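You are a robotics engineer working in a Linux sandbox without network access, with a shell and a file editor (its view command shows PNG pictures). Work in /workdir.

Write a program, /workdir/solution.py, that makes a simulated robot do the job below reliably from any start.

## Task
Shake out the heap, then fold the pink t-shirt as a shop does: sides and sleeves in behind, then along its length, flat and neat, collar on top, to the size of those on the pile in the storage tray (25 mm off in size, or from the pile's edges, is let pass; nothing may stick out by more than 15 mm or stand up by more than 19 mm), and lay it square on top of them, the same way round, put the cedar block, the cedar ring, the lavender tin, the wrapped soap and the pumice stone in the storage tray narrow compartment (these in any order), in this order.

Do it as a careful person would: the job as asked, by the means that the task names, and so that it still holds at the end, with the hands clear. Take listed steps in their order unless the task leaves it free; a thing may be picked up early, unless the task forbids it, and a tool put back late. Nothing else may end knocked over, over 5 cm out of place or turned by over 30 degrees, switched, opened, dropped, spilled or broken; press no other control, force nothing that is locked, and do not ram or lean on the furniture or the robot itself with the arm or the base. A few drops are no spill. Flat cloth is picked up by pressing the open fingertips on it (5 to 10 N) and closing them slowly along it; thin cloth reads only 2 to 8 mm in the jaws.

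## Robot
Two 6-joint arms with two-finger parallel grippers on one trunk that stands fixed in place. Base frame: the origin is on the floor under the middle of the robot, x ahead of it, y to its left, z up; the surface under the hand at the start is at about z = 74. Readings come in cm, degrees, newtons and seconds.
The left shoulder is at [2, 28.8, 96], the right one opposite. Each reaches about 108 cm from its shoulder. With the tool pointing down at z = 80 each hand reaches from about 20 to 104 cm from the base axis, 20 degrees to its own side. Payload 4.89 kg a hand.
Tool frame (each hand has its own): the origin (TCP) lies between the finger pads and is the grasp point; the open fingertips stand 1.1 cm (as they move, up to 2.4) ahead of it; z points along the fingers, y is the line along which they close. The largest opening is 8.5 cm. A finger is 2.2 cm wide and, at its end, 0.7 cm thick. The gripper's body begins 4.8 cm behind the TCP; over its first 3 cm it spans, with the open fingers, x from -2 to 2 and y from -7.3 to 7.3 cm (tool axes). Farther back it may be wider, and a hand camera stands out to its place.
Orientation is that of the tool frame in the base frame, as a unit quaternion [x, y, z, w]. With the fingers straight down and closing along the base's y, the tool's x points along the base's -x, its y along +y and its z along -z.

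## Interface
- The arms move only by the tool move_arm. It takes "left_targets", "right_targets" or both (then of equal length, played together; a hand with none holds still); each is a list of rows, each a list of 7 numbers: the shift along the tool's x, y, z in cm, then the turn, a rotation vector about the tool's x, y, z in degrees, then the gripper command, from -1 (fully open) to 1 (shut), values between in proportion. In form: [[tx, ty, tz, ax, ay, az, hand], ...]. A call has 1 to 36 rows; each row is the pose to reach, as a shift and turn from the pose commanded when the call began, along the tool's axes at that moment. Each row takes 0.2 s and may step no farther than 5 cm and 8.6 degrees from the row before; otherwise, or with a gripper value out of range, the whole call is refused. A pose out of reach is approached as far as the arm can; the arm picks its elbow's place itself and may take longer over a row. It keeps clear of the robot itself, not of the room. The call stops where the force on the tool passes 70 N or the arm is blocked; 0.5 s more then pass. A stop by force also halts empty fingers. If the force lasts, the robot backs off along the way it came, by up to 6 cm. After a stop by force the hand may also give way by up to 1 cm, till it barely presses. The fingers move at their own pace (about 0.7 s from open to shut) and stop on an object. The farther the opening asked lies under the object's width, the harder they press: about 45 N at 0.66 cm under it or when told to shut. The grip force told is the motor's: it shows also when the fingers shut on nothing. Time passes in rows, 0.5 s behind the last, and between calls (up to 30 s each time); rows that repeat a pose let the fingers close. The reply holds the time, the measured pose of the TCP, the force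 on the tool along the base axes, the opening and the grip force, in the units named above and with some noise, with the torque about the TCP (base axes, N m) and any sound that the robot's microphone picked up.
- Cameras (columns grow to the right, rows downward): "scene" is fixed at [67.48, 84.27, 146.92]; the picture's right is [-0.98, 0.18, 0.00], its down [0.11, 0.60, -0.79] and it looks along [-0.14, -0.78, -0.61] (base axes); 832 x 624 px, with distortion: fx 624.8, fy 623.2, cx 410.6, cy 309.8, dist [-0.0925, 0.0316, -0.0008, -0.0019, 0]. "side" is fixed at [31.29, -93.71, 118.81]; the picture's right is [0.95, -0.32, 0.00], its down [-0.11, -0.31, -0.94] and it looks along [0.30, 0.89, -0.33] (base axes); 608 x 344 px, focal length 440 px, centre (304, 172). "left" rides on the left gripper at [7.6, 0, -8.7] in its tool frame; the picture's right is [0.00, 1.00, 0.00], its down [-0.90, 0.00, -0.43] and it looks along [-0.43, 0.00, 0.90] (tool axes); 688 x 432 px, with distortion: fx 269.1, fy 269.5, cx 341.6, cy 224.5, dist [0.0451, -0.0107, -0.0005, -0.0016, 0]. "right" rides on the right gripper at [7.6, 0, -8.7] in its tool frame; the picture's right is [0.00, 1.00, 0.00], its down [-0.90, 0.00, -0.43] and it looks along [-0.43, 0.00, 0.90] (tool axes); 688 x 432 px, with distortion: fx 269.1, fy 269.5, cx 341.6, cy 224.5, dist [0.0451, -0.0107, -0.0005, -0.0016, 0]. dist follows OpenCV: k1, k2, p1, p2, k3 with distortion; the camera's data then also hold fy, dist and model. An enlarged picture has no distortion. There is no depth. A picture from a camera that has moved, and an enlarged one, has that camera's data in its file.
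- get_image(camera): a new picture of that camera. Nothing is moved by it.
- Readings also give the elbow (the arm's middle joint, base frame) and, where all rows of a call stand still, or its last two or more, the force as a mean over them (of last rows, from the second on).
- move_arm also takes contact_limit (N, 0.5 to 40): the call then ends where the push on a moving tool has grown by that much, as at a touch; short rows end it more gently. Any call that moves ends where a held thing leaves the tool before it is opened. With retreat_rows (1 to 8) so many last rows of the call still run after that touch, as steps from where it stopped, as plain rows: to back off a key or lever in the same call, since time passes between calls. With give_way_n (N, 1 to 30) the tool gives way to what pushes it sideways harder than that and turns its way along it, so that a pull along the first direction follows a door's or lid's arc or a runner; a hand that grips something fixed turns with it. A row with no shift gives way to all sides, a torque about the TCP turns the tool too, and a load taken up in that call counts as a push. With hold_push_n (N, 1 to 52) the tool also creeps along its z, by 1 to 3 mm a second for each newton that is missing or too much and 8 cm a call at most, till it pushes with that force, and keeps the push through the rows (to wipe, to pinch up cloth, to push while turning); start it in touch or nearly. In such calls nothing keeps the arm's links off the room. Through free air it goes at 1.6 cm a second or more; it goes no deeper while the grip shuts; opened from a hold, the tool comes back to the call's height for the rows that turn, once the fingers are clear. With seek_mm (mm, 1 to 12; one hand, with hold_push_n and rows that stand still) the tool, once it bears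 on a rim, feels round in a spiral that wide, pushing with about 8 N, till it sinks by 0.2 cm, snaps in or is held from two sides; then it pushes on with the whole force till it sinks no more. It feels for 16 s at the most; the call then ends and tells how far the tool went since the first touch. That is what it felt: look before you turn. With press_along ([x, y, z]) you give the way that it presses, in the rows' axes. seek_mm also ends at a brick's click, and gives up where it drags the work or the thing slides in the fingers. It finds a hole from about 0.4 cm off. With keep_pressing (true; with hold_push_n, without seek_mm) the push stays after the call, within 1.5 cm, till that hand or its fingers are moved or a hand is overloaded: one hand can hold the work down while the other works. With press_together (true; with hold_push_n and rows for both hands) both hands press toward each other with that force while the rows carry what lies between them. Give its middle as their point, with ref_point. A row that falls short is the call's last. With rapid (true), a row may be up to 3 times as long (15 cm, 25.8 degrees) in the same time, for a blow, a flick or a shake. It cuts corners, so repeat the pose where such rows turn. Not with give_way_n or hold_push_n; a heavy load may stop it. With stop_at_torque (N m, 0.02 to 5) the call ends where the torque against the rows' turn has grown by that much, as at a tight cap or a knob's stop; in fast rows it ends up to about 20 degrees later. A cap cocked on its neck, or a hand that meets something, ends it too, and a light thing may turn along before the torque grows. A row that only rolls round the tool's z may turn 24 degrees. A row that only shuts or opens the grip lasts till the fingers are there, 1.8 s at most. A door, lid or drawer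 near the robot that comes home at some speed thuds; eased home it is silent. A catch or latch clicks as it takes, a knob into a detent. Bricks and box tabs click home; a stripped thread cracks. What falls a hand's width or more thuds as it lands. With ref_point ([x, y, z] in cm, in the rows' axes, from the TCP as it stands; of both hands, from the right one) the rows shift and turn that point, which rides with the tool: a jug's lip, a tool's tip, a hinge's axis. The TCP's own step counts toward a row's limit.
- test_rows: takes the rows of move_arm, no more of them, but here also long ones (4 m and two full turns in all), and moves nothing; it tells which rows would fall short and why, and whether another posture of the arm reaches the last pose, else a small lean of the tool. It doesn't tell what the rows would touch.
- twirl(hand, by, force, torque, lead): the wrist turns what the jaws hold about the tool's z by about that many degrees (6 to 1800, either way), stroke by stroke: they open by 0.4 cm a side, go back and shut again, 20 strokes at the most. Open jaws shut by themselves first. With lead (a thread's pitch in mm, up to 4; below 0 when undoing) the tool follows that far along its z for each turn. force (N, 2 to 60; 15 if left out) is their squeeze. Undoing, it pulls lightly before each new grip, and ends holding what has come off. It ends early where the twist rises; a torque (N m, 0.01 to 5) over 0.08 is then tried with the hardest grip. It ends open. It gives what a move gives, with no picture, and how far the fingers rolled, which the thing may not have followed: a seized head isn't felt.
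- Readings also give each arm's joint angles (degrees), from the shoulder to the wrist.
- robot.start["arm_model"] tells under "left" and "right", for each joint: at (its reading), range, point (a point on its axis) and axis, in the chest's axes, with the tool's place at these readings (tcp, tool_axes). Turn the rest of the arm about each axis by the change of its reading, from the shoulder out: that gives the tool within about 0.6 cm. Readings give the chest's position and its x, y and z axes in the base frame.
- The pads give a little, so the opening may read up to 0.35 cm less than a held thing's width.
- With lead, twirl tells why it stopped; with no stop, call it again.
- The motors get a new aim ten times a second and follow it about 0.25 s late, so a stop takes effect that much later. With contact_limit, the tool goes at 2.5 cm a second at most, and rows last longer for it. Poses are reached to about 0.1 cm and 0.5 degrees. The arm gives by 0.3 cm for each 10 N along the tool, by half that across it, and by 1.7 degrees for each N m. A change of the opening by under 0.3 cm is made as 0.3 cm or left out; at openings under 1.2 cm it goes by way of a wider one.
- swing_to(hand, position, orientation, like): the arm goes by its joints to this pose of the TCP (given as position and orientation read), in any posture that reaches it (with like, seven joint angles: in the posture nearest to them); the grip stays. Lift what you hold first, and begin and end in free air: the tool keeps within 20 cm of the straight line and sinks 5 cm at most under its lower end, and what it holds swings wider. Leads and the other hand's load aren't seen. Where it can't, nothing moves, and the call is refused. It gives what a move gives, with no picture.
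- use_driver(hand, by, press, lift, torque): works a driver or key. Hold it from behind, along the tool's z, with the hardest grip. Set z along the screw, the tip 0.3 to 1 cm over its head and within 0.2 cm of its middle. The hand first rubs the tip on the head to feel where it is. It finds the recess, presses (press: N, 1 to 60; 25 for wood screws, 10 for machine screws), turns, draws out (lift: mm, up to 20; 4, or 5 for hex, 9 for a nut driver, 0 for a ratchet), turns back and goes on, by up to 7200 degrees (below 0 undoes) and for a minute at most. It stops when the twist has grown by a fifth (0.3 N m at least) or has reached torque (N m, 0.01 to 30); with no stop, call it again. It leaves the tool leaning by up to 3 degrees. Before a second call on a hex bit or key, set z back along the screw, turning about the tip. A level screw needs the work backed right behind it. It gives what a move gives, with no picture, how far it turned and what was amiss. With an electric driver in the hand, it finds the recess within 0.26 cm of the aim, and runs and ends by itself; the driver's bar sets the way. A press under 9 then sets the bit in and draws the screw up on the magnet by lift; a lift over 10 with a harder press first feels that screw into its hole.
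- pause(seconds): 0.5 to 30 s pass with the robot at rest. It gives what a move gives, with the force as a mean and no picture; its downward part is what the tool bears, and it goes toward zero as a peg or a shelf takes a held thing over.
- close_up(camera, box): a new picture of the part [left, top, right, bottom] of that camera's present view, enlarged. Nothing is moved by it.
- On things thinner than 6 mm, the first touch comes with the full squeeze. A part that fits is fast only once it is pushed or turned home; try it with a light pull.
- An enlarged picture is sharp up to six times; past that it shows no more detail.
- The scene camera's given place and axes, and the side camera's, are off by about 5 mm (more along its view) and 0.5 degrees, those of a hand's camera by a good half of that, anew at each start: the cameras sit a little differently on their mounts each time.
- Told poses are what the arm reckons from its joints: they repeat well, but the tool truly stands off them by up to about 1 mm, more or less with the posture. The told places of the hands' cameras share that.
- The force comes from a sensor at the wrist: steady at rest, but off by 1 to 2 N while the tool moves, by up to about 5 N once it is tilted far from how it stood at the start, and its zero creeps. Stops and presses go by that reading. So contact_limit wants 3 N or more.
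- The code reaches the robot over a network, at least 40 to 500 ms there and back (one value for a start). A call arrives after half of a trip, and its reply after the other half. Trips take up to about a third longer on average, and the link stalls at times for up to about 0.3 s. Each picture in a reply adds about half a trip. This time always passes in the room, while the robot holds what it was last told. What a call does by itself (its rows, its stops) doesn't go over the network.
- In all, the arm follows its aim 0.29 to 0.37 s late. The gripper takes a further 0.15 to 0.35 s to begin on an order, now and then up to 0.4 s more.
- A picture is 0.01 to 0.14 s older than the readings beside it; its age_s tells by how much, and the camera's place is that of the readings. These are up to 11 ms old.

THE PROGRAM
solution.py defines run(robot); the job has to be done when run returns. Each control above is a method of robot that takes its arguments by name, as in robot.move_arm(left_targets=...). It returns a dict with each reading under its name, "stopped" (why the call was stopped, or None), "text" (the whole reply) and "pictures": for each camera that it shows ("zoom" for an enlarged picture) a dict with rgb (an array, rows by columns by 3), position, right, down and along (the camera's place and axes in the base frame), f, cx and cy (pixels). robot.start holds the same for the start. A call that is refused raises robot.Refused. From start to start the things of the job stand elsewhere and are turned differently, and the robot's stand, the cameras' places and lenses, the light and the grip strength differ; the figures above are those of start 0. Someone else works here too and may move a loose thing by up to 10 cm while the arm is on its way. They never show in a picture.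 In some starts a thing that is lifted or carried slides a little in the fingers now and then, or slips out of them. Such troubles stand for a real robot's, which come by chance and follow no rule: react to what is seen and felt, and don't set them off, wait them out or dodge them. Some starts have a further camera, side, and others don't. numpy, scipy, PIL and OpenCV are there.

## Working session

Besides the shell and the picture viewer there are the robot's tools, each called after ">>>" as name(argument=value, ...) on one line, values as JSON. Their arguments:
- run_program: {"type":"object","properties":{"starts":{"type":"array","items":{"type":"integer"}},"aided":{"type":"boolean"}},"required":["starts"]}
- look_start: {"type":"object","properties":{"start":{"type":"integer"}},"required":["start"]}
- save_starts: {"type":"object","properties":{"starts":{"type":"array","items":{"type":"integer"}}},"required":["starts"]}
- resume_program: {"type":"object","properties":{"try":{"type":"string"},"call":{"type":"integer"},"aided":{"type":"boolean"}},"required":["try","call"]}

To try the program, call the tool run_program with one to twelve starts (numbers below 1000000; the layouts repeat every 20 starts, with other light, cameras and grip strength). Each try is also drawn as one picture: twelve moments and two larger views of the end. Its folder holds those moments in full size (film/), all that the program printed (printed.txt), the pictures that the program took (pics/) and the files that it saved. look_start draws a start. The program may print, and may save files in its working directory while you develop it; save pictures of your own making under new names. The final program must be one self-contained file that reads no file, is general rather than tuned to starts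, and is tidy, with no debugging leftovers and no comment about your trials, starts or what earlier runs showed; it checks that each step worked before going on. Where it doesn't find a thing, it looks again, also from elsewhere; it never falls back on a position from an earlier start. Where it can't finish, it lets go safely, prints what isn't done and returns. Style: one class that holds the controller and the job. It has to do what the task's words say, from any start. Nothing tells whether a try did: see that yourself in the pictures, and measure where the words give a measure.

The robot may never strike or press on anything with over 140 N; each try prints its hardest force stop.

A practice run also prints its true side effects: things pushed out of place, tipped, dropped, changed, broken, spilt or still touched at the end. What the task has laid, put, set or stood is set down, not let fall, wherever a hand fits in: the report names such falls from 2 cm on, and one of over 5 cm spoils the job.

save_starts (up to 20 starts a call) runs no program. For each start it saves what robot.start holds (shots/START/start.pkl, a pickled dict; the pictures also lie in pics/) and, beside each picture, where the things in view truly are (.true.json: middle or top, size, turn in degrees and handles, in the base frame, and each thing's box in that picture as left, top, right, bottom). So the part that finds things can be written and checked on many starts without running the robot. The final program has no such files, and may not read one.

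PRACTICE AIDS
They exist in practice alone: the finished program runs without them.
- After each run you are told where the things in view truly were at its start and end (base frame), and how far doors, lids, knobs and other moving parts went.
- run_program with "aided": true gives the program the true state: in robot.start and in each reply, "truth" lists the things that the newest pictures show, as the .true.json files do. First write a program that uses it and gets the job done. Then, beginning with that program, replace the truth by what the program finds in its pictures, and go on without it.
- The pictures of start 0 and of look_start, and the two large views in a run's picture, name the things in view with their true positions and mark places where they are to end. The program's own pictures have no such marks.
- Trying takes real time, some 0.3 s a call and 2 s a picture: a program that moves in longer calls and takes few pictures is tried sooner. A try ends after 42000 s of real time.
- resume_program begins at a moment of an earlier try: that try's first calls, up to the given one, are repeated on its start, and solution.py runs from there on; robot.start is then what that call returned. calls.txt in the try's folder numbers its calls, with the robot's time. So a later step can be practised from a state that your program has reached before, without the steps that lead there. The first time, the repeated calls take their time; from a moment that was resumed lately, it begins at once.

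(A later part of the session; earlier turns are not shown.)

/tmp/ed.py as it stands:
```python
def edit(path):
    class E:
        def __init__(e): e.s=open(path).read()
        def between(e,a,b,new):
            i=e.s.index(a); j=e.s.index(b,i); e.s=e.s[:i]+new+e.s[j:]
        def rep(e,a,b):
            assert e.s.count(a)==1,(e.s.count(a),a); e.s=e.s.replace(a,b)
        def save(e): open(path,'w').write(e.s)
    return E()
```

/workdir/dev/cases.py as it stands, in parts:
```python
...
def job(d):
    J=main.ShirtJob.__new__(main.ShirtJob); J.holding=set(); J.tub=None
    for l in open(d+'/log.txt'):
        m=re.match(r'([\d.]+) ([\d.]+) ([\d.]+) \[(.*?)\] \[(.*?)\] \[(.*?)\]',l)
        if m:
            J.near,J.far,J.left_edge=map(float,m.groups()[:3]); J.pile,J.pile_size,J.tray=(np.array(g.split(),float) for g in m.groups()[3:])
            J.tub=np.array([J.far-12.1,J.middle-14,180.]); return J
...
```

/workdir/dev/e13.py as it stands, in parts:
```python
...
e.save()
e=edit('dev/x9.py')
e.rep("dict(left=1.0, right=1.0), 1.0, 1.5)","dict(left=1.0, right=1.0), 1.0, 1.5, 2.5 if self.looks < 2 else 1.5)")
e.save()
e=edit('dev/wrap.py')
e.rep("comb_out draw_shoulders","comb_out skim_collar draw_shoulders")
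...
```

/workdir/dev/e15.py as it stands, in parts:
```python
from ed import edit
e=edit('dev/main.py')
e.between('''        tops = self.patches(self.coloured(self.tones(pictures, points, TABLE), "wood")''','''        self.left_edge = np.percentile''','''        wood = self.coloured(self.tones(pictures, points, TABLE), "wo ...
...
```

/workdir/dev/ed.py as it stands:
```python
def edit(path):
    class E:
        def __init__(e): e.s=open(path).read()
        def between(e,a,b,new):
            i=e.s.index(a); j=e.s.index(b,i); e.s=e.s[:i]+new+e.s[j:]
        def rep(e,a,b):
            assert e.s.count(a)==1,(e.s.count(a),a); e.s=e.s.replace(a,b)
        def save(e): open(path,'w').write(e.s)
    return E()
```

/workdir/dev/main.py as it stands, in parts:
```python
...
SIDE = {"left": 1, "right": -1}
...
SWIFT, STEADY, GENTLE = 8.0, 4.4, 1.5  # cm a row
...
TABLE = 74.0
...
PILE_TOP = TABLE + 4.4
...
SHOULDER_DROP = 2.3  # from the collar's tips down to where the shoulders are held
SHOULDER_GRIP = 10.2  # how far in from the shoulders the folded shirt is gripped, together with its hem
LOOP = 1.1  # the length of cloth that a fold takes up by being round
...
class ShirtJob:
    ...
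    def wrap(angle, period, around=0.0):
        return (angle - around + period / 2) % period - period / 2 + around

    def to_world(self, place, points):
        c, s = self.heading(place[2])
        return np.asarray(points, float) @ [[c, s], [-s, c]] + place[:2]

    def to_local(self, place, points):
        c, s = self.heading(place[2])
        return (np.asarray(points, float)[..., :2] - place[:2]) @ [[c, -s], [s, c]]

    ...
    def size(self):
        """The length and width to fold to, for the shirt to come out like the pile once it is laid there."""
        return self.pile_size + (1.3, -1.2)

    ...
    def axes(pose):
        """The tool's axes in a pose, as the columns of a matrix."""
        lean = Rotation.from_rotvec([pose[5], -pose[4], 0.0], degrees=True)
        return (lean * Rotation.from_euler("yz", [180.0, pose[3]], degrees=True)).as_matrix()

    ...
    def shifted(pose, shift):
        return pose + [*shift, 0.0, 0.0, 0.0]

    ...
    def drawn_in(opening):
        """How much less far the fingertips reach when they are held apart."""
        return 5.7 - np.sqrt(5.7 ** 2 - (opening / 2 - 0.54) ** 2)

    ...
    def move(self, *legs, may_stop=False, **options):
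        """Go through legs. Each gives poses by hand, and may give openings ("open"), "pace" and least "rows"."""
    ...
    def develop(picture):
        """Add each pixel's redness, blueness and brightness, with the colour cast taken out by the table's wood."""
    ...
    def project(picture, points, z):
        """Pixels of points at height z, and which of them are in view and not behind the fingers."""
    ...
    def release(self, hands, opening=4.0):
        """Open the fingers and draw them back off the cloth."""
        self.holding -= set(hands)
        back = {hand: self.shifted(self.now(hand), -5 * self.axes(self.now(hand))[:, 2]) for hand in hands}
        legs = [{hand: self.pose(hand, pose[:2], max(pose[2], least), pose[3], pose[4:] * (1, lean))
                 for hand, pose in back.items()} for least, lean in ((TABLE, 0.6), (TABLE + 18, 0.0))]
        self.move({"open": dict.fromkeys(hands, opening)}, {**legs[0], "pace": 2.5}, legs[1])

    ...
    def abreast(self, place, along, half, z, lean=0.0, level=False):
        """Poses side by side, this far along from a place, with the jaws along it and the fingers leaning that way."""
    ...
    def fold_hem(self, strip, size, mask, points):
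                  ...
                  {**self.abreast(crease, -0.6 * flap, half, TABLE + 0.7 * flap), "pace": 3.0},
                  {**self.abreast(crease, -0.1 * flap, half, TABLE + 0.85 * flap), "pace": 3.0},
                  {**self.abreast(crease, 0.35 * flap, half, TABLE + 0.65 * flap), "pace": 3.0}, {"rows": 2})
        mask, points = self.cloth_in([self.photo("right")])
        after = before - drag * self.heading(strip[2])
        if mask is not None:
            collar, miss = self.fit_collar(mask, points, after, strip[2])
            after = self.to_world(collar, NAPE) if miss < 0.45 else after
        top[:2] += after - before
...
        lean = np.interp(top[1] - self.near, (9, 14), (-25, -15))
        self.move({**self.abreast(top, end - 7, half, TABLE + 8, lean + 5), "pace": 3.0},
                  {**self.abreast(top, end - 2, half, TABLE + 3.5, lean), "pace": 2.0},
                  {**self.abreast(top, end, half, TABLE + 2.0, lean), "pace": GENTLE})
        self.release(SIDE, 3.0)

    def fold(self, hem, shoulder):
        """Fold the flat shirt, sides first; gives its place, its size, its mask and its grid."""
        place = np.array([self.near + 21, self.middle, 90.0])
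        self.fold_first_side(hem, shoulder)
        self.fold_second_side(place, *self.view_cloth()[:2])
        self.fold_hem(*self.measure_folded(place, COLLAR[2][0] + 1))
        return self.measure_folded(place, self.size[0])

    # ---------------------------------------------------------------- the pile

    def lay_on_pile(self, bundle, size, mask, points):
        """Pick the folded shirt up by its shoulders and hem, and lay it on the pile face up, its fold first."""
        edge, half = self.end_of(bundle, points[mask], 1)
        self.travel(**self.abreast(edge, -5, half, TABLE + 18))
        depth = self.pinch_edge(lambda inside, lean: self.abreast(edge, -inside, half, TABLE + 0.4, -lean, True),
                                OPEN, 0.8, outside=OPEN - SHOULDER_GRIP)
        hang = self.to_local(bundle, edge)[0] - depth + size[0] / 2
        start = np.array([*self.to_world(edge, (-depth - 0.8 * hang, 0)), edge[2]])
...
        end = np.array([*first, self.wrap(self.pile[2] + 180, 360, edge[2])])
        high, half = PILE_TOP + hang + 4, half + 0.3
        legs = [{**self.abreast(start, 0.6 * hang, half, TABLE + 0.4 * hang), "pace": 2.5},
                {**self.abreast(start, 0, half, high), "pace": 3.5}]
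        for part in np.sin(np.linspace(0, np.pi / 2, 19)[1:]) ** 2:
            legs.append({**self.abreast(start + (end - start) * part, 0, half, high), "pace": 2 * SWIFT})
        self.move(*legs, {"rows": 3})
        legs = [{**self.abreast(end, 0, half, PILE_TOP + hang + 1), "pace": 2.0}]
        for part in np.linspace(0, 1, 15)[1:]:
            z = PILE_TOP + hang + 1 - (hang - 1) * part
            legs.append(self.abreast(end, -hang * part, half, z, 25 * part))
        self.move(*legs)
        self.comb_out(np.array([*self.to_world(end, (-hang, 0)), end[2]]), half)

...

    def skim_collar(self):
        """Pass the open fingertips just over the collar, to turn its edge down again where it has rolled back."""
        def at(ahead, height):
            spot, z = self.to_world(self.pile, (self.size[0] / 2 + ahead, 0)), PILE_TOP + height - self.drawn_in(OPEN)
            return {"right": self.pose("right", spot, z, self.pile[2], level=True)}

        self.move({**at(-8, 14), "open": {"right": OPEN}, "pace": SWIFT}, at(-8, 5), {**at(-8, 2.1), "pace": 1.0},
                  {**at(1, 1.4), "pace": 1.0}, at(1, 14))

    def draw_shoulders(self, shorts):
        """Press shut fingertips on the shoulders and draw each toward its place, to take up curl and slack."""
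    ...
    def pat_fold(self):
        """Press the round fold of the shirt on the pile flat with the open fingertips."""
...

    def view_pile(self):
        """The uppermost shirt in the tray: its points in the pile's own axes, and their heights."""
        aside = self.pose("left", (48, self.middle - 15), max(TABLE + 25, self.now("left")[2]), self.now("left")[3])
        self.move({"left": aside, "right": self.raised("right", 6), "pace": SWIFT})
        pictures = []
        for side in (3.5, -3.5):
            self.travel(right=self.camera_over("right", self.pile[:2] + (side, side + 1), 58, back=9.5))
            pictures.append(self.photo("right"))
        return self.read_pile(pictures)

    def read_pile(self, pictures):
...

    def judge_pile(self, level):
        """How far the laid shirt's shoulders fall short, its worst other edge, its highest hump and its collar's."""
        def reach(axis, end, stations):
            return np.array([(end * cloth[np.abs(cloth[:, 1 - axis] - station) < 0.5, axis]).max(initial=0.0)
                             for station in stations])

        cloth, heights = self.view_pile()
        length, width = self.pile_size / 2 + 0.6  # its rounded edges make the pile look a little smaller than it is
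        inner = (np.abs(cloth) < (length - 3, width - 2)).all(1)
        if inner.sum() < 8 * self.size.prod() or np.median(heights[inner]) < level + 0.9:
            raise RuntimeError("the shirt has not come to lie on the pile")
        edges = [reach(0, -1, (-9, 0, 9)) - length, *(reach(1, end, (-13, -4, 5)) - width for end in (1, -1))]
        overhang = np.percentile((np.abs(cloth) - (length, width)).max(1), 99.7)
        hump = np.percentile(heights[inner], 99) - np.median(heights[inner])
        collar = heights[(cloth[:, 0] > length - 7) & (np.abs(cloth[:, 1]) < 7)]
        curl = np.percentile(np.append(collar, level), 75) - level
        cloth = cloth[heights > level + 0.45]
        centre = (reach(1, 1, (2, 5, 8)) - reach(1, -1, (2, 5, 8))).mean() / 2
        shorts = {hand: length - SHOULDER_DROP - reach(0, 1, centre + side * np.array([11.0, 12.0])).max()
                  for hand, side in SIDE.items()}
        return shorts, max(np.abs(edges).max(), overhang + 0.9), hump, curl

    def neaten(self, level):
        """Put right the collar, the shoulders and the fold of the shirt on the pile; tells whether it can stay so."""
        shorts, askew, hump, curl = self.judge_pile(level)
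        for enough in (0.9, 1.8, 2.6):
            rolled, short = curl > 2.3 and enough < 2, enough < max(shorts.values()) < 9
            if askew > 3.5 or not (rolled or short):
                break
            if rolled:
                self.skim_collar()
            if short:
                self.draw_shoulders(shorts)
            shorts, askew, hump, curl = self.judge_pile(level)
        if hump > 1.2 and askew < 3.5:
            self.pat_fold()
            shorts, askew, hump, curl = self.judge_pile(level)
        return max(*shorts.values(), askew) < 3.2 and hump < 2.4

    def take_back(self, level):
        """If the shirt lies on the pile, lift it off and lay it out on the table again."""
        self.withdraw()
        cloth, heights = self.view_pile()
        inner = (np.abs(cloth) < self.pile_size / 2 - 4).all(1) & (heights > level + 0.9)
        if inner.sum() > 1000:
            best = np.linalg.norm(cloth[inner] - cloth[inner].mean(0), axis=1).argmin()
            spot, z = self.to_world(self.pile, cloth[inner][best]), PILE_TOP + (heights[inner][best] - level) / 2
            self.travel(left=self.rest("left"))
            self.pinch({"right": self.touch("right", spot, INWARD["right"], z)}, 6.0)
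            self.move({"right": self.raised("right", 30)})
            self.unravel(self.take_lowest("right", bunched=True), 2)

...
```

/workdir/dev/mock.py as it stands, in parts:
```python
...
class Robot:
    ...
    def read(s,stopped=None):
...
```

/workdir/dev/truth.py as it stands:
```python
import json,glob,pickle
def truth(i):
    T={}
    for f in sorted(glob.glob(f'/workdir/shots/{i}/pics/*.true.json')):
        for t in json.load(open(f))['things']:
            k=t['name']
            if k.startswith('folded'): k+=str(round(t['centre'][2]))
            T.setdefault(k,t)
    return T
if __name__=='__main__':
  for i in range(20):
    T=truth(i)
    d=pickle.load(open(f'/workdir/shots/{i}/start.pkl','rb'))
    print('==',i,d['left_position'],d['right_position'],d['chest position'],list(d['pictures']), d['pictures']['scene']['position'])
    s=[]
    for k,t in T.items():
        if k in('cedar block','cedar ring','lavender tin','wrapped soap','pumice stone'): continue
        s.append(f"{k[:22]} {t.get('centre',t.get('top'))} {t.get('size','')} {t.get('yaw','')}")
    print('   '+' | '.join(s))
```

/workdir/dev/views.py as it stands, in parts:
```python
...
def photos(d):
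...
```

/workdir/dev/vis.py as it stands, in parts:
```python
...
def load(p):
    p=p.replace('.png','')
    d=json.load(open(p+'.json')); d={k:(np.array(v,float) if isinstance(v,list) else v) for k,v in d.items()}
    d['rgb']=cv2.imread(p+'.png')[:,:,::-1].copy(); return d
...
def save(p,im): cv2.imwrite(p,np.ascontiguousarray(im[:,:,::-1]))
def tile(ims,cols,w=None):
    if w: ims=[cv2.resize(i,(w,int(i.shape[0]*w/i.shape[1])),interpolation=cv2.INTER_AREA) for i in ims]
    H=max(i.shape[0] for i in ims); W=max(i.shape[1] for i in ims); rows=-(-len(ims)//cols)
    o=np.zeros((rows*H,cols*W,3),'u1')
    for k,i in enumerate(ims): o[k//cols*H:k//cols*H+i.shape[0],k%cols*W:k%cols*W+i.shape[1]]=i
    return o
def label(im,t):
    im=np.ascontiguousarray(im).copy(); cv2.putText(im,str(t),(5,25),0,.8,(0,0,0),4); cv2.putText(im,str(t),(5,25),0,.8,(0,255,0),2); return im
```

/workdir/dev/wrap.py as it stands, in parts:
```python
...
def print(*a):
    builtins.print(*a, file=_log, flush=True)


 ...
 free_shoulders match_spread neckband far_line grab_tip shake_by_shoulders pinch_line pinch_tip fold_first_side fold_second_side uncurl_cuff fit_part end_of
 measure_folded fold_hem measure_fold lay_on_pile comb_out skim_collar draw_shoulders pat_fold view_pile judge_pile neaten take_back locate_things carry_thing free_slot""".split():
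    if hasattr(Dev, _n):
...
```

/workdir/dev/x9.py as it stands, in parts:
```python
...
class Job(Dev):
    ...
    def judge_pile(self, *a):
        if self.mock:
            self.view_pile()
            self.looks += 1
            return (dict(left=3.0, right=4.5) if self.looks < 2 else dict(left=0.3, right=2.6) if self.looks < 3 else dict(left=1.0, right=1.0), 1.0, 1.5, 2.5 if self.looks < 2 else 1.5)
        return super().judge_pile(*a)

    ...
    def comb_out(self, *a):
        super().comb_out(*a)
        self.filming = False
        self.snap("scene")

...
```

View /workdir/dev/o.png

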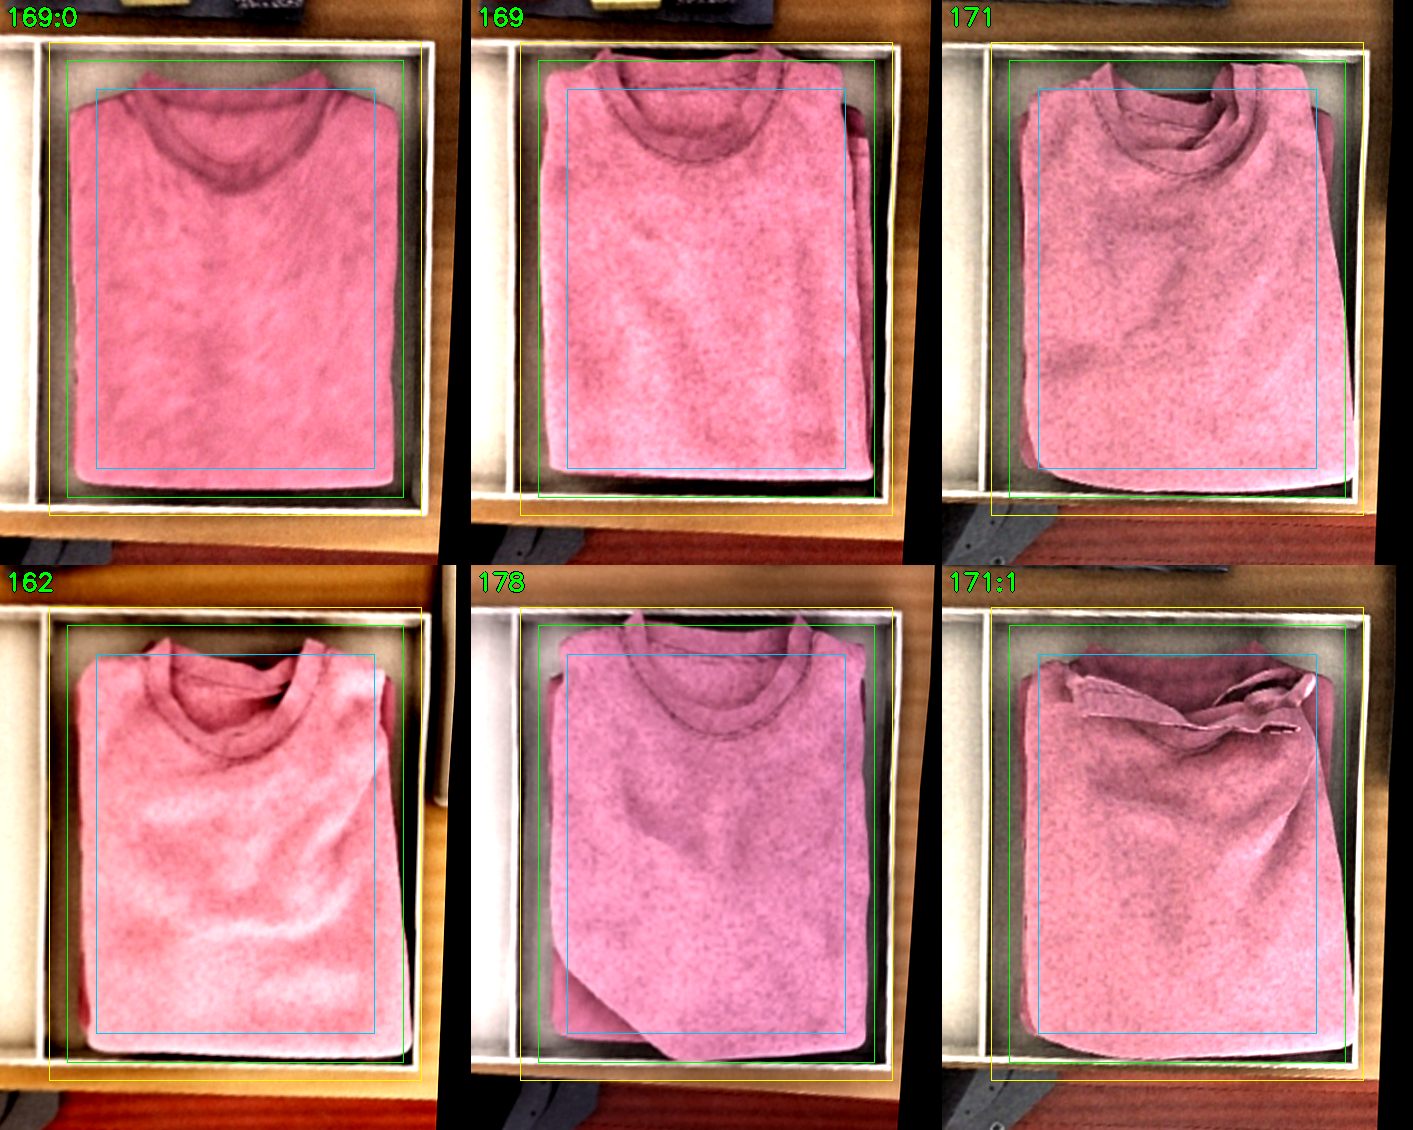

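```bash
cd /workdir; export PYTHONPATH=$PYTHONPATH:dev; cat > dev/t35.py <<'EOF'
from cases import *
from main import *
def pic(J,p): return dict(J.develop({a:b for a,b in load(p).items() if not isinstance(b,str)}),shut=False)
np.set_printoptions(linewidth=220)
for d in sys.argv[1:]:
    d='runs/'+d; J=job(d); P=[p for p in photos(d) if p[0]=='view_pile']
    T=open(d+'/log.txt').read(); L=T.split('> lay_on_pile')[0]
    m=re.findall(r'< measure_fold \(\[(.*?)\] \[(.*?)\]',L)[-1]; J.pile,J.pile_size=(np.array(g.split(),float) for g in m)
    P=[P[i:i+2] for i in range(0,len(P)-1,3)][:1+len(re.findall("< judge_pile",T))]
    level=np.median(J.read_pile([pic(J,a[1]) for a in P[0]])[1])
    print(d,'x=',np.arange(-17,19,2))
    cloth,h=J.read_pile([pic(J,a[1]) for a in P[-1]])
    for y in (11,5,0,-5,-11):
        print('  ',f'{y:3d}',' '.join(f"{np.median(h[s])-level:4.1f}" if (s:=(np.abs(cloth-(x,y))<(.7,1)).all(1)).sum()>4 else '   .' for x in np.arange(-17,19,2)))
EOF
python3 dev/t35.py 025_start169 025_start171 025_start162 025_start178; cat > dev/t36.py <<'EOF'
from cases import *
from main import *
ims=[]
for d in sys.argv[1:]:
    d='runs/'+d; J=job(d)
    S=sorted(glob.glob(d+'/pics/*_scene.png'))[1:]
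    for f in S[:5][1:]:
        p={k:np.asarray(v) for k,v in load(f).items() if v is not None and not isinstance(v,str)}
        u,v,_=J.project(p,J.pile[None,:2],84.); u,v=int(u[0]),int(v[0])
        ims.append(label(cv2.resize(p['rgb'][max(v-75,0):v+75,u-115:u+115],(391,255),interpolation=cv2.INTER_CUBIC),d[-3:]+f[-14:-10]))
save('dev/o.png',tile(ims,4))
EOF
python3 dev/t36.py 025_start169 025_start171 025_start162 025_start178
```

```text
runs/025_start169 x= [-17 -15 -13 -11  -9  -7  -5  -3  -1   1   3   5   7   9  11  13  15  17]
    11 -0.2  1.5  3.2  3.5  3.5  3.2  3.0  3.2  3.2  3.0  3.2  3.2  2.8  2.2  2.2  2.2  1.8  1.0
     5  0.5  1.8  3.0  3.2  3.5  3.8  3.5  3.2  3.0  3.0  3.5  3.0  2.8  2.5  2.2  1.2  1.2  0.8
     0  0.5  1.8  3.0  2.8  2.8  2.8  2.8  3.0  3.2  3.5  3.5  3.5  3.5  2.8  2.0  1.2  1.0  0.8
    -5  0.8  1.8  2.5  2.5  2.5  2.5  2.2  2.2  2.0  2.0  2.0  1.8  2.5  2.8  2.2  1.8  1.5  1.2
   -11  1.5  2.2  2.5  2.8  2.5  2.2  2.2  2.5  2.5  2.5  2.5  2.8  2.5  2.5  2.8  2.0  1.2 -1.0
runs/025_start171 x= [-17 -15 -13 -11  -9  -7  -5  -3  -1   1   3   5   7   9  11  13  15  17]
    11  1.8  2.5  3.2  3.2  3.0  2.0  2.5  2.8  2.8  2.8  2.0  2.0  2.2  1.8  1.2  1.2  1.8    .
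     5  1.5  3.8  4.5  4.2  3.8  3.5  3.2  4.0  4.2  4.0  3.0  1.8  1.8  2.0  2.0  1.5  1.0  0.8
     0  1.2  4.0  5.0  5.2  5.2  5.0  4.5  4.0  2.8  3.0  2.5  2.0  1.8  1.8  1.8  1.5  0.2    .
    -5  1.5  3.2  3.8  4.0  4.0  4.2  4.5  4.5  4.5  4.2  3.8  3.5  3.0  2.2  2.0  2.2  2.8  1.8
   -11  1.8  2.8  3.0  3.0  3.2  3.8  3.5  3.8  3.5  3.2  2.8  2.8  2.5  2.0  1.8  1.5  1.2 -3.2
runs/025_start162 x= [-17 -15 -13 -11  -9  -7  -5  -3  -1   1   3   5   7   9  11  13  15  17]
    11  1.5  2.8  3.0  3.5  3.5  3.2  3.0  3.0  3.2  3.2  3.2  2.8  2.8  2.8  2.5  2.2  1.8    .
     5  1.0  2.5  4.2  4.2  4.5  4.5  4.8  5.0  4.0  3.5  3.8  4.0  3.5  2.5  1.5  1.2  1.2  1.0
     0  1.2  2.8  2.8  3.0  3.2  3.8  4.2  3.8  4.0  3.8  3.8  3.5  2.8  2.0  1.0  0.8  0.8    .
    -5  1.0  2.8  3.0  3.0  2.8  2.8  3.2  3.8  3.8  3.5  3.2  3.2  2.8  2.2  2.0  2.0  2.0    .
   -11  1.0  2.8  2.8  2.8  2.8  2.5  2.2  2.8  2.5  2.2  2.2  2.5  2.2  2.2  2.2  1.8  1.8    .
runs/025_start178 x= [-17 -15 -13 -11  -9  -7  -5  -3  -1   1   3   5   7   9  11  13  15  17]
    11 -1.0 -0.8  1.0  2.0  2.8  3.0  3.0  3.0  2.8  2.8  2.8  2.5  2.5  2.5  2.2  1.8  1.0  0.0
     5  0.5  2.0  4.0  4.2  4.0  3.5  3.8  3.8  4.0  4.2  3.0  2.5  2.2  2.5  2.2  1.5  1.2  1.0
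     0 -3.5  4.5  5.2  5.5  5.5  5.5  5.5  5.8  5.2  4.2  3.5  3.0  2.0  1.2  1.2  0.8  0.8  0.5
    -5  2.0  3.8  5.0  5.2  5.8  5.8  6.0  6.0  5.2  4.8  4.0  3.5  3.2  2.5  2.8  2.5  2.2  0.8
   -11  2.0  3.0  4.0  4.5  4.5  4.8  4.5  4.8  4.8  4.8  4.8  4.5  4.2  3.5  3.2  3.5  3.5  0.9
```

View /workdir/dev/o.png

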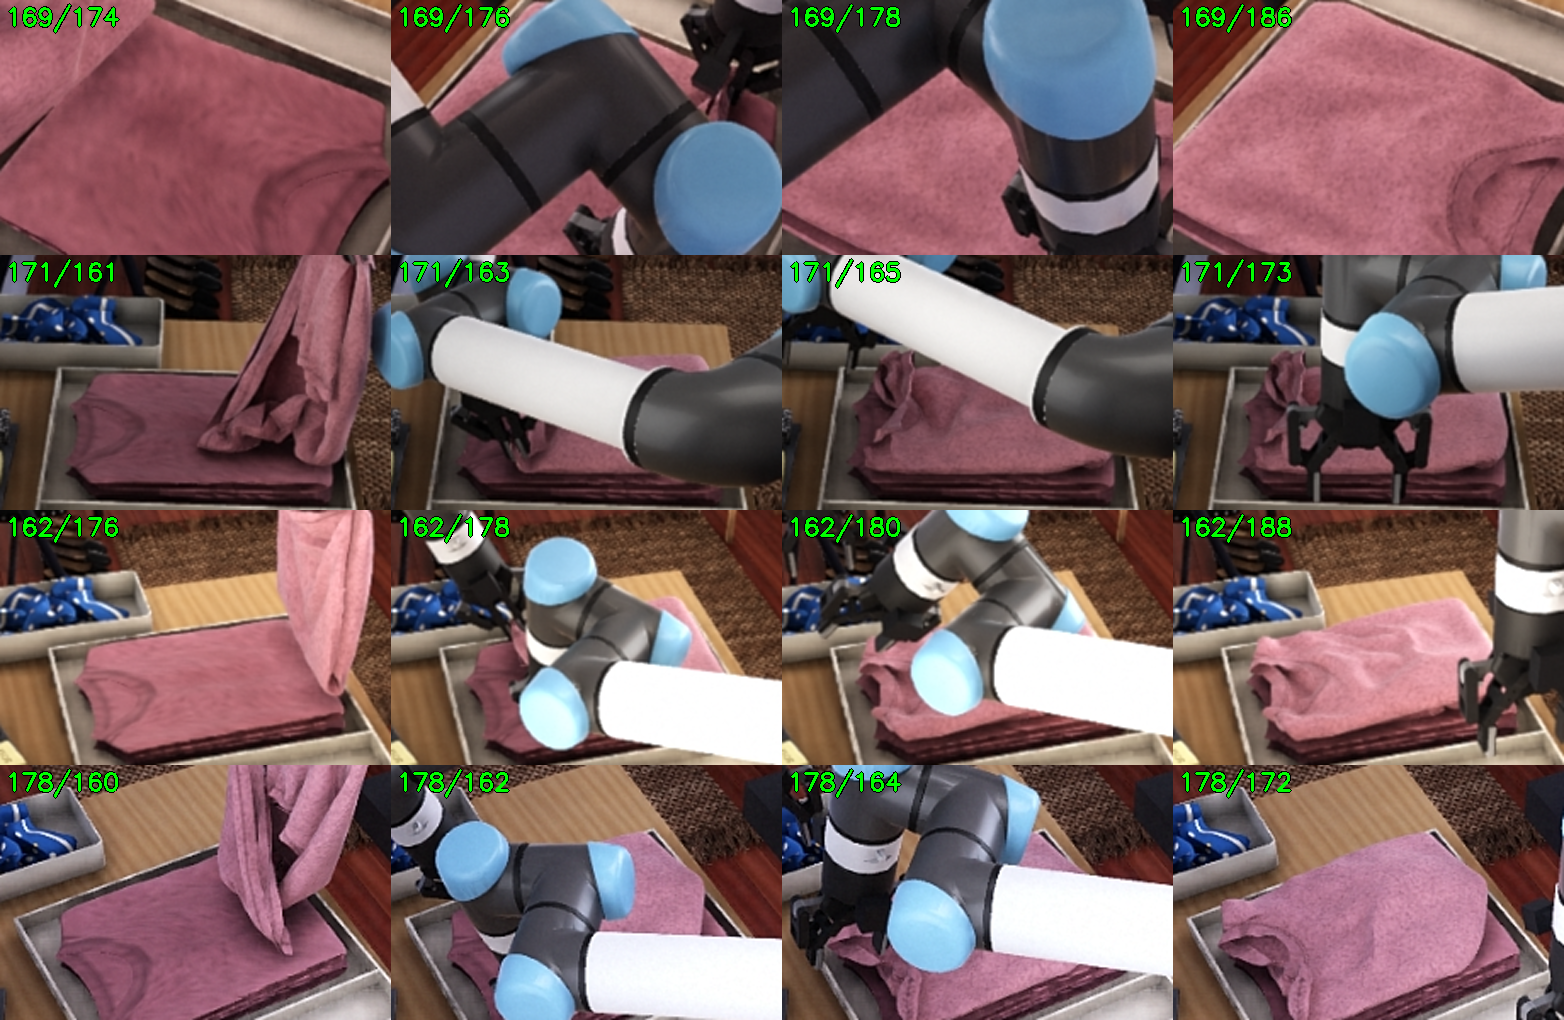

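```bash
cd /workdir; export PYTHONPATH=$PYTHONPATH:dev; cat > dev/e16.py <<'EOF'
from ed import edit
e=edit('dev/main.py')
e.rep("SHOULDER_GRIP = 10.2","SHOULDER_GRIP = 10.7")
e.rep("self.pile_size + (1.3, -1.2)","self.pile_size + (1.3, -0.8)")
e.rep('''        top[:2] += after - before
        end = -SHOULDER_GRIP - 0.9 - depth / 2  # as far from the collar as the next grip still reaches the hem
''','''        top[:2] += after - before + (0.4, 0.0)
        end = 0.6 - SHOULDER_GRIP - depth / 2  # near enough to the collar for the next grip to take the hem too
''')
e.rep('''                  {**self.abreast(top, end, half, TABLE + 2.0, lean), "pace": GENTLE})
        self.release(SIDE, 3.0)
''','''                  {**self.abreast(top, end, half, TABLE + 2.0, lean), "pace": GENTLE})
        self.comb_out(np.array([*self.to_world(top, (end, 0)), top[2]]), half, TABLE, depth + 0.7)

    def comb_out(self, grip, half, z, length):
        """Open both hands, and with the rear fingers comb out the edge that they had gathered, over this length."""
        opening = min(abs(length), 7.0)

        def at(ahead, height, wider=0.0):
            along = np.sign(length) * (ahead + opening / 2)
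            poses = self.abreast(grip, along, half + wider, z + height - self.drawn_in(opening))
            return {hand: self.shifted(pose, (0, 0, opening / 2 * abs(self.axes(pose)[2, 1])))
                    for hand, pose in poses.items()}

        self.holding.clear()
        self.move({"open": dict.fromkeys(SIDE, 4.0)},
                  {**at(-1.5, 2.8), "open": dict.fromkeys(SIDE, opening), "pace": 2.5},
                  {**at(abs(length), 2.6, 0.4), "pace": 2.0}, {**at(abs(length) + 1, 6, 0.4), "pace": 2.0},
                  at(abs(length) - 2, 16))
''')
e.rep('''        first = self.to_world(self.pile, (0.3 - self.pile_size[0] / 2, 0.4 - self.to_local(bundle, edge)[1] / 2))
''','''        drift = 0.9  # the fold hangs this far to the right of the hands
        first = self.to_world(self.pile, (0.3 - self.pile_size[0] / 2, drift - self.to_local(bundle, edge)[1] / 2))
''')
e.between('''            z = PILE_TOP + hang + 1 - (hang - 1) * part''','''    def skim_collar(''','''            grip = np.array([*self.to_world(end, (-hang * part, drift * part)), end[2]])
            legs.append(self.abreast(grip, 0, half, PILE_TOP + hang + 1 - (hang - 1) * part, 25 * part))
        self.move(*legs)
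        self.comb_out(grip, half, PILE_TOP, 2.5 - SHOULDER_GRIP)

''')
e.rep('''    def view_pile(self):''','''    def pat_hump(self, spot):
        """Press the shirt on the pile down with the fingertips, at a spot given in the pile's own axes."""
        def at(height):
            return {"right": self.pose("right", self.to_world(self.pile, spot), PILE_TOP + height, level=True)}

        self.move({**at(12), "open": {"right": 2.5}, "pace": SWIFT}, at(7))
        self.move({**at(0), "pace": 0.5}, contact_limit=8, may_stop=True)
        self.move({"rows": 2}, {**at(8), "pace": 2.0})

    def view_pile(self):''')
e.between('''    def judge_pile(''','''    def take_back(''','''    def judge_pile(self, level):
        """Measure the faults of the shirt on the pile.

        Gives how far each shoulder falls short, how far its worst other edge is off, how high its collar
        stands, how high its highest hump stands, and the spots of its humps."""
        def reach(axis, end, stations):
            return np.array([(end * cloth[np.abs(cloth[:, 1 - axis] - station) < 0.5, axis]).max(initial=0.0)
                             for station in stations])

        cloth, heights = self.view_pile()
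        length, width = self.pile_size / 2 + 0.6  # its rounded edges make the pile look a little smaller than it is
        inner = (np.abs(cloth) < (length - 3, width - 2)).all(1)
        if inner.sum() < 8 * self.size.prod() or np.median(heights[inner]) < level + 0.9:
            raise RuntimeError("the shirt has not come to lie on the pile")
        edges = [reach(0, -1, (-9, 0, 9)) - length, *(reach(1, end, (-13, -4, 5)) - width for end in (1, -1))]
        overhang = np.percentile((np.abs(cloth) - (length, width)).max(1), 99.7)
        collar = np.append(heights[(cloth[:, 0] > length - 7) & (np.abs(cloth[:, 1]) < 7)], level)
        rises, spots = (heights - np.median(heights[inner])) * inner, []
        hump = np.percentile(rises[inner], 99)
        while len(spots) < 4 and np.sum(rises > 1.1) > 25:
            highest = cloth[rises >= np.sort(rises)[-25]]
            spots.append(highest[np.linalg.norm(highest - highest.mean(0), axis=1).argmin()])
            rises = rises * (np.linalg.norm(cloth - spots[-1], axis=1) > 5)
        cloth = cloth[heights > level + 0.45]
        centre = (reach(1, 1, (2, 5, 8)) - reach(1, -1, (2, 5, 8))).mean() / 2
        shorts = {hand: length - SHOULDER_DROP - reach(0, 1, centre + side * np.array([11.0, 12.0])).max()
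                  for hand, side in SIDE.items()}
        return {"shorts": shorts, "askew": max(np.abs(edges).max(), overhang + 0.9),
                "collar": np.percentile(collar, 75) - level, "hump": hump, "spots": spots}

    def neaten(self, level):
        """Put right the collar, the shoulders and the humps of the shirt on the pile; tells whether it can stay so."""
        faults = self.judge_pile(level)
        if faults["askew"] > 3.5:
            return False
        for enough in (0.9, 1.8, 2.6):
            rolled, short = faults["collar"] > 2.3 and enough < 2, enough < max(faults["shorts"].values()) < 9
            if not rolled and not short:
                break
            if rolled:
                self.skim_collar()
            if short:
                self.draw_shoulders(faults["shorts"])
            faults = self.judge_pile(level)
        if faults["hump"] > 1.2:
            self.pat_fold()
            faults = self.judge_pile(level)
        for enough in (1.4, 1.9):
            if faults["hump"] > enough:
                for spot in faults["spots"]:
                    self.pat_hump(spot)
                faults = self.judge_pile(level)
        return max(*faults["shorts"].values(), faults["askew"]) < 3.2 and faults["hump"] < 1.9

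''')
e.save()
e=edit('dev/x9.py')
e.between("            return (dict(left=3.0","        return super().judge_pile",'''            return dict(shorts=dict(left=3.0, right=4.5) if self.looks < 2 else dict(left=0.3, right=2.6) if self.looks < 3 else dict(left=1.0, right=1.0), askew=1.0, hump=1.5, collar=2.5 if self.looks < 2 else 1.5, spots=[np.array(p) for p in ((-15.,11.),(-15.,-11.),(15.,0.))])
''')
e.rep('''        super().comb_out(*a)
        self.filming = False
''','''        super().comb_out(*a)
        self.filming = False
''')
e.save()
e=edit('dev/wrap.py')
e.rep("pat_fold view_pile","pat_fold pat_hump view_pile")
e.save()
EOF
python3 dev/e16.py; awk 'length>120{print FILENAME": "FNR}' dev/main.py; cat > dev/t37.py <<'EOF'
from cases import *
from main import *
def pic(J,p): return dict(J.develop({a:b for a,b in load(p).items() if not isinstance(b,str)}),shut=False)
for d in sys.argv[1:]:
    d='runs/'+d; J=job(d); P=[p for p in photos(d) if p[0]=='view_pile']
    T=open(d+'/log.txt').read(); L=T.split('> lay_on_pile')[0]
    m=re.findall(r'< measure_fold \(\[(.*?)\] \[(.*?)\]',L)[-1]; J.pile,J.pile_size=(np.array(g.split(),float) for g in m)
    P=[P[i:i+2] for i in range(0,len(P)-1,3)][:1+len(re.findall("< judge_pile",T))]
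    level=np.median(J.read_pile([pic(J,a[1]) for a in P[0]])[1])
    J.view_pile=lambda: J.read_pile([pic(J,a[1]) for a in P[-1]])
    print(d,J.judge_pile(level))
EOF
python3 dev/t37.py 025_start169 025_start171 025_start162 025_start178 | sed 's/np.float..//g; s/array//g' | cut -c1-300; cat dev/main.py dev/wrap.py dev/x9.py > solution.py; (python3 dev/mock.py 9 > /tmp/m7.txt 2>&1 &  python3 dev/mock.py 16 > /tmp/m12.txt 2>&1; wait); tail -n 15 /tmp/m7.txt /tmp/m12.txt | cut -c1-200
```

```text
runs/025_start169 {'shorts': {'left': (-1.4499999999999993), 'right': (-0.4499999999999993)}, 'askew': (1.8500000000000014), 'collar': (1.5), 'hump': (1.25), 'spots': [([-7.5,  5.5]), ([-8.75, 11.25])]}
runs/025_start171 {'shorts': {'left': (-0.25), 'right': (0.0)}, 'askew': (1.8000000000000003), 'collar': (1.75), 'hump': (2.0), 'spots': [([-9. , -0.5]), ([-4.5 , -2.75]), ([-13.75,   2.25])]}
runs/025_start162 {'shorts': {'left': (0.3500000000000014), 'right': (0.3500000000000014)}, 'askew': (1.6500000000000004), 'collar': (1.5), 'hump': (1.75), 'spots': [([-3.5 ,  5.75]), ([-8.75,  4.5 ]), ([-0.75, 10.  ]), ([-10.25,   9.5 ])]}
runs/025_start178 {'shorts': {'left': (-1.0500000000000007), 'right': (-1.3000000000000007)}, 'askew': (1.75), 'collar': (1.5), 'hump': (2.5), 'spots': [([-10.25,   7.5 ]), ([-5.25, -2.25]), ([-9.75, -4.5 ]), ([-3.5, -7. ])]}
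==> /tmp/m7.txt <==
   !! call 80 row 9: arms gap 2.9
good True 338
clock 469 real 78
time 468.9999999999991

==> /tmp/m12.txt <==
good True 330
clock 461 real 82
time 461.3999999999992
```

```bash
cd /workdir; export PYTHONPATH=$PYTHONPATH:dev; grep -n "gap" dev/mock.py | head; cat dev/gaps.py | head -30; (python3 dev/mock.py 9 > /tmp/m7.txt 2>&1; cp log.txt /tmp/l9.txt 2>/dev/null); ls -t /tmp/*.txt log.txt 2>/dev/null | head -3; grep -n "chdir\|log.txt" dev/mock.py
```

```text
6:from kin import ik,gap
105:                g=gap(S['left'][1],S['right'][1])
106:                if g<3: w.append(f'arms gap {g:.1f}')
"""model gap at logged poses"""
import sys,re,glob; sys.path.insert(0,'/workdir/dev')
import numpy as np, main
from kin import ik,gap
for d in sys.argv[1:]:
    P={}; fn=''
    for l in open(d+'/log.txt'):
        if l.startswith('> '): fn=l.split()[1]
        ms=re.findall(r'\| ([lr]) \[(.*?)\] e([\d.]+)',l)
        for h,v,e in ms: P[{'l':'left','r':'right'}[h]]=np.array(v.split(),float)
        if ms and len(P)==2 and all(len(p)==6 for p in P.values()):
            S={h:ik(h,p[:3]-2.5*main.ShirtJob.axes(p)[:,2],main.ShirtJob.axes(p))[1] for h,p in P.items()}
            if any(v is None for v in S.values()): continue
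            g=gap(S['left'],S['right'])
            if g<6 or 'blocked' in l: print(d[5:],fn,'%.1f'%g,re.sub(r' F\[.*?\] w\S+ g\S+','',l.strip())[:200])
/tmp/m7.txt
/tmp/m12.txt
/tmp/m10.txt
158:    r=Robot(int(sys.argv[1]),int(sys.argv[2]) if len(sys.argv)>2 else 0,out); os.chdir(out)
```

```bash
cd /workdir; export PYTHONPATH=$PYTHONPATH:dev; sed -n 150,165p dev/mock.py; L=$(ls -td /tmp/mock*9* dev/mock*9* 2>/dev/null | head -1); echo $L; grep -B4 -A2 " #8[01] " $L/log.txt | cut -c1-210 | head -16; for p in "1 14" "6 18" "7 11"; do set -- $p; (python3 dev/mock.py $1 > /tmp/ma$1.txt 2>&1 &  python3 dev/mock.py $2 > /tmp/ma$2.txt 2>&1; wait); for k in $1 $2; do echo "== $k"; head -n 14 /tmp/ma$k.txt | cut -c1-120; done; done
```

```text
    def close_up(s,camera,box):
        c=s.cam(camera); H,W=c['rgb'].shape[:2]; k=min(W/(box[2]-box[0]),W/(box[3]-box[1])); c.pop('dist',None); c.pop('fy',None)
        c.update(f=c['f']*k,cx=(c['cx']-box[0])*k,cy=(c['cy']-box[1])*k); c['rgb']=s.render(c,(int((box[3]-box[1])*k),int((box[2]-box[0])*k))); s.t+=.2
        return {'pictures':{'zoom':c},'stopped':None}
if __name__=='__main__':
    import runpy,shutil,traceback
    from vis import tile,save
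    out=f'/tmp/mock{sys.argv[1]}'; shutil.rmtree(out,ignore_errors=True)
    r=Robot(int(sys.argv[1]),int(sys.argv[2]) if len(sys.argv)>2 else 0,out); os.chdir(out)
    try: runpy.run_path('/workdir/solution.py')['run'](r)
    except Exception: traceback.print_exc()
    print('time',r.t); save('/workdir/dev/o.png',tile(r.frames[-48:],8,240)); pickle.dump(r.frames,open('frames.pkl','wb'))
/tmp/mock9
> release ({left:1 right:-1} 3.0) 
   23s c167.4 #58 n6   | l [36.7 53.3 92.0 -90.0 7.5 -0.0] e0.0 F[0.0 0.0 0.0] w3.0 g0 | r [35.8 -4.7 92.0 90.0 20.0 0.0] e0.0 F[0.0 0.0 0.0] w3.0 g0 
> view_cloth () 
   23s c169.1 #59 n6   | l [58.0 43.2 116.8 -90.0 -0.0 0.0] e0.0 F[0.0 0.0 0.0] w8.5 g0 | r [58.0 4.5 116.8 90.0 0.0 -0.0] e0.0 F[0.0 0.0 0.0] w8.5 g0 
   photo #80 left
   photo #81 right
< view_cloth (<(352, 378)> <(352, 378, 2)> {left:pic right:pic}) 
> fold_second_side ([49.0 23.8 90.0] <(352, 378)> <(352, 378, 2)>) 
--
< view_pile (<(5, 2)> [78.0 78.0 78.0 78.0 78.0]) 
> lay_on_pile ([51.6 23.1 87.3] [38.9 32.5] <(352, 378)> <(352, 378, 2)>) 
> end_of ([51.6 23.1 87.3] <(18812, 2)> 1) 
< end_of ([52.6 40.3 87.3] 11.6) 
   28s c233.0 #80 n11   | l [64.0 34.8 92.0 -2.7 -12.0 0.0] e0.0 F[0.0 0.0 0.0] w8.5 g0 | r [40.8 35.9 92.0 -2.7 0.0 -0.0] e0.0 F[0.0 0.0 0.0] w8.5 g0 
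> pinch ({left:[63.9 33.3 74.4 -2.7 -12.2 -4.3] right:[40.8 34.4 74.4 -2.7 -0.2 -4.3]} 8.5 0.496 {left:[63.8 29.6 74.4 -2.7 -12.5 -10.8] right:[40.6 30.7 74.4 -2.7 -0.5 -10.8]}) 
   28s c234.9 #81 n7   | l [63.9 33.3 73.5 -2.7 -12.2 -4.3] e0.0 F[0.0 0.0 0.0] w8.5 g0 | r [40.8 34.4 73.5 -2.7 -0.2 -4.3] e0.0 F[0.0 0.0 0.0] w8.5 g0 
== 1
   !! call 69 row 8: arms gap 2.7
good True 330
clock 463 real 77
time 463.19999999999936
== 14
good True 329
clock 464 real 85
time 463.79999999999933
== 6
   !! call 74 row 9: arms gap 2.2
good True 329
clock 456 real 87
time 456.3999999999991
== 18
good True 329
clock 466 real 91
time 465.9999999999994
== 7
   !! call 86 row 0: left reach+0.4 at [ 61. -46.  77.]
   !! call 92 row 0: left reach+0.7 at [ 63. -46.  77.]
good True 328
clock 460 real 95
time 459.7999999999994
== 11
good True 328
clock 460 real 90
time 459.59999999999917
```

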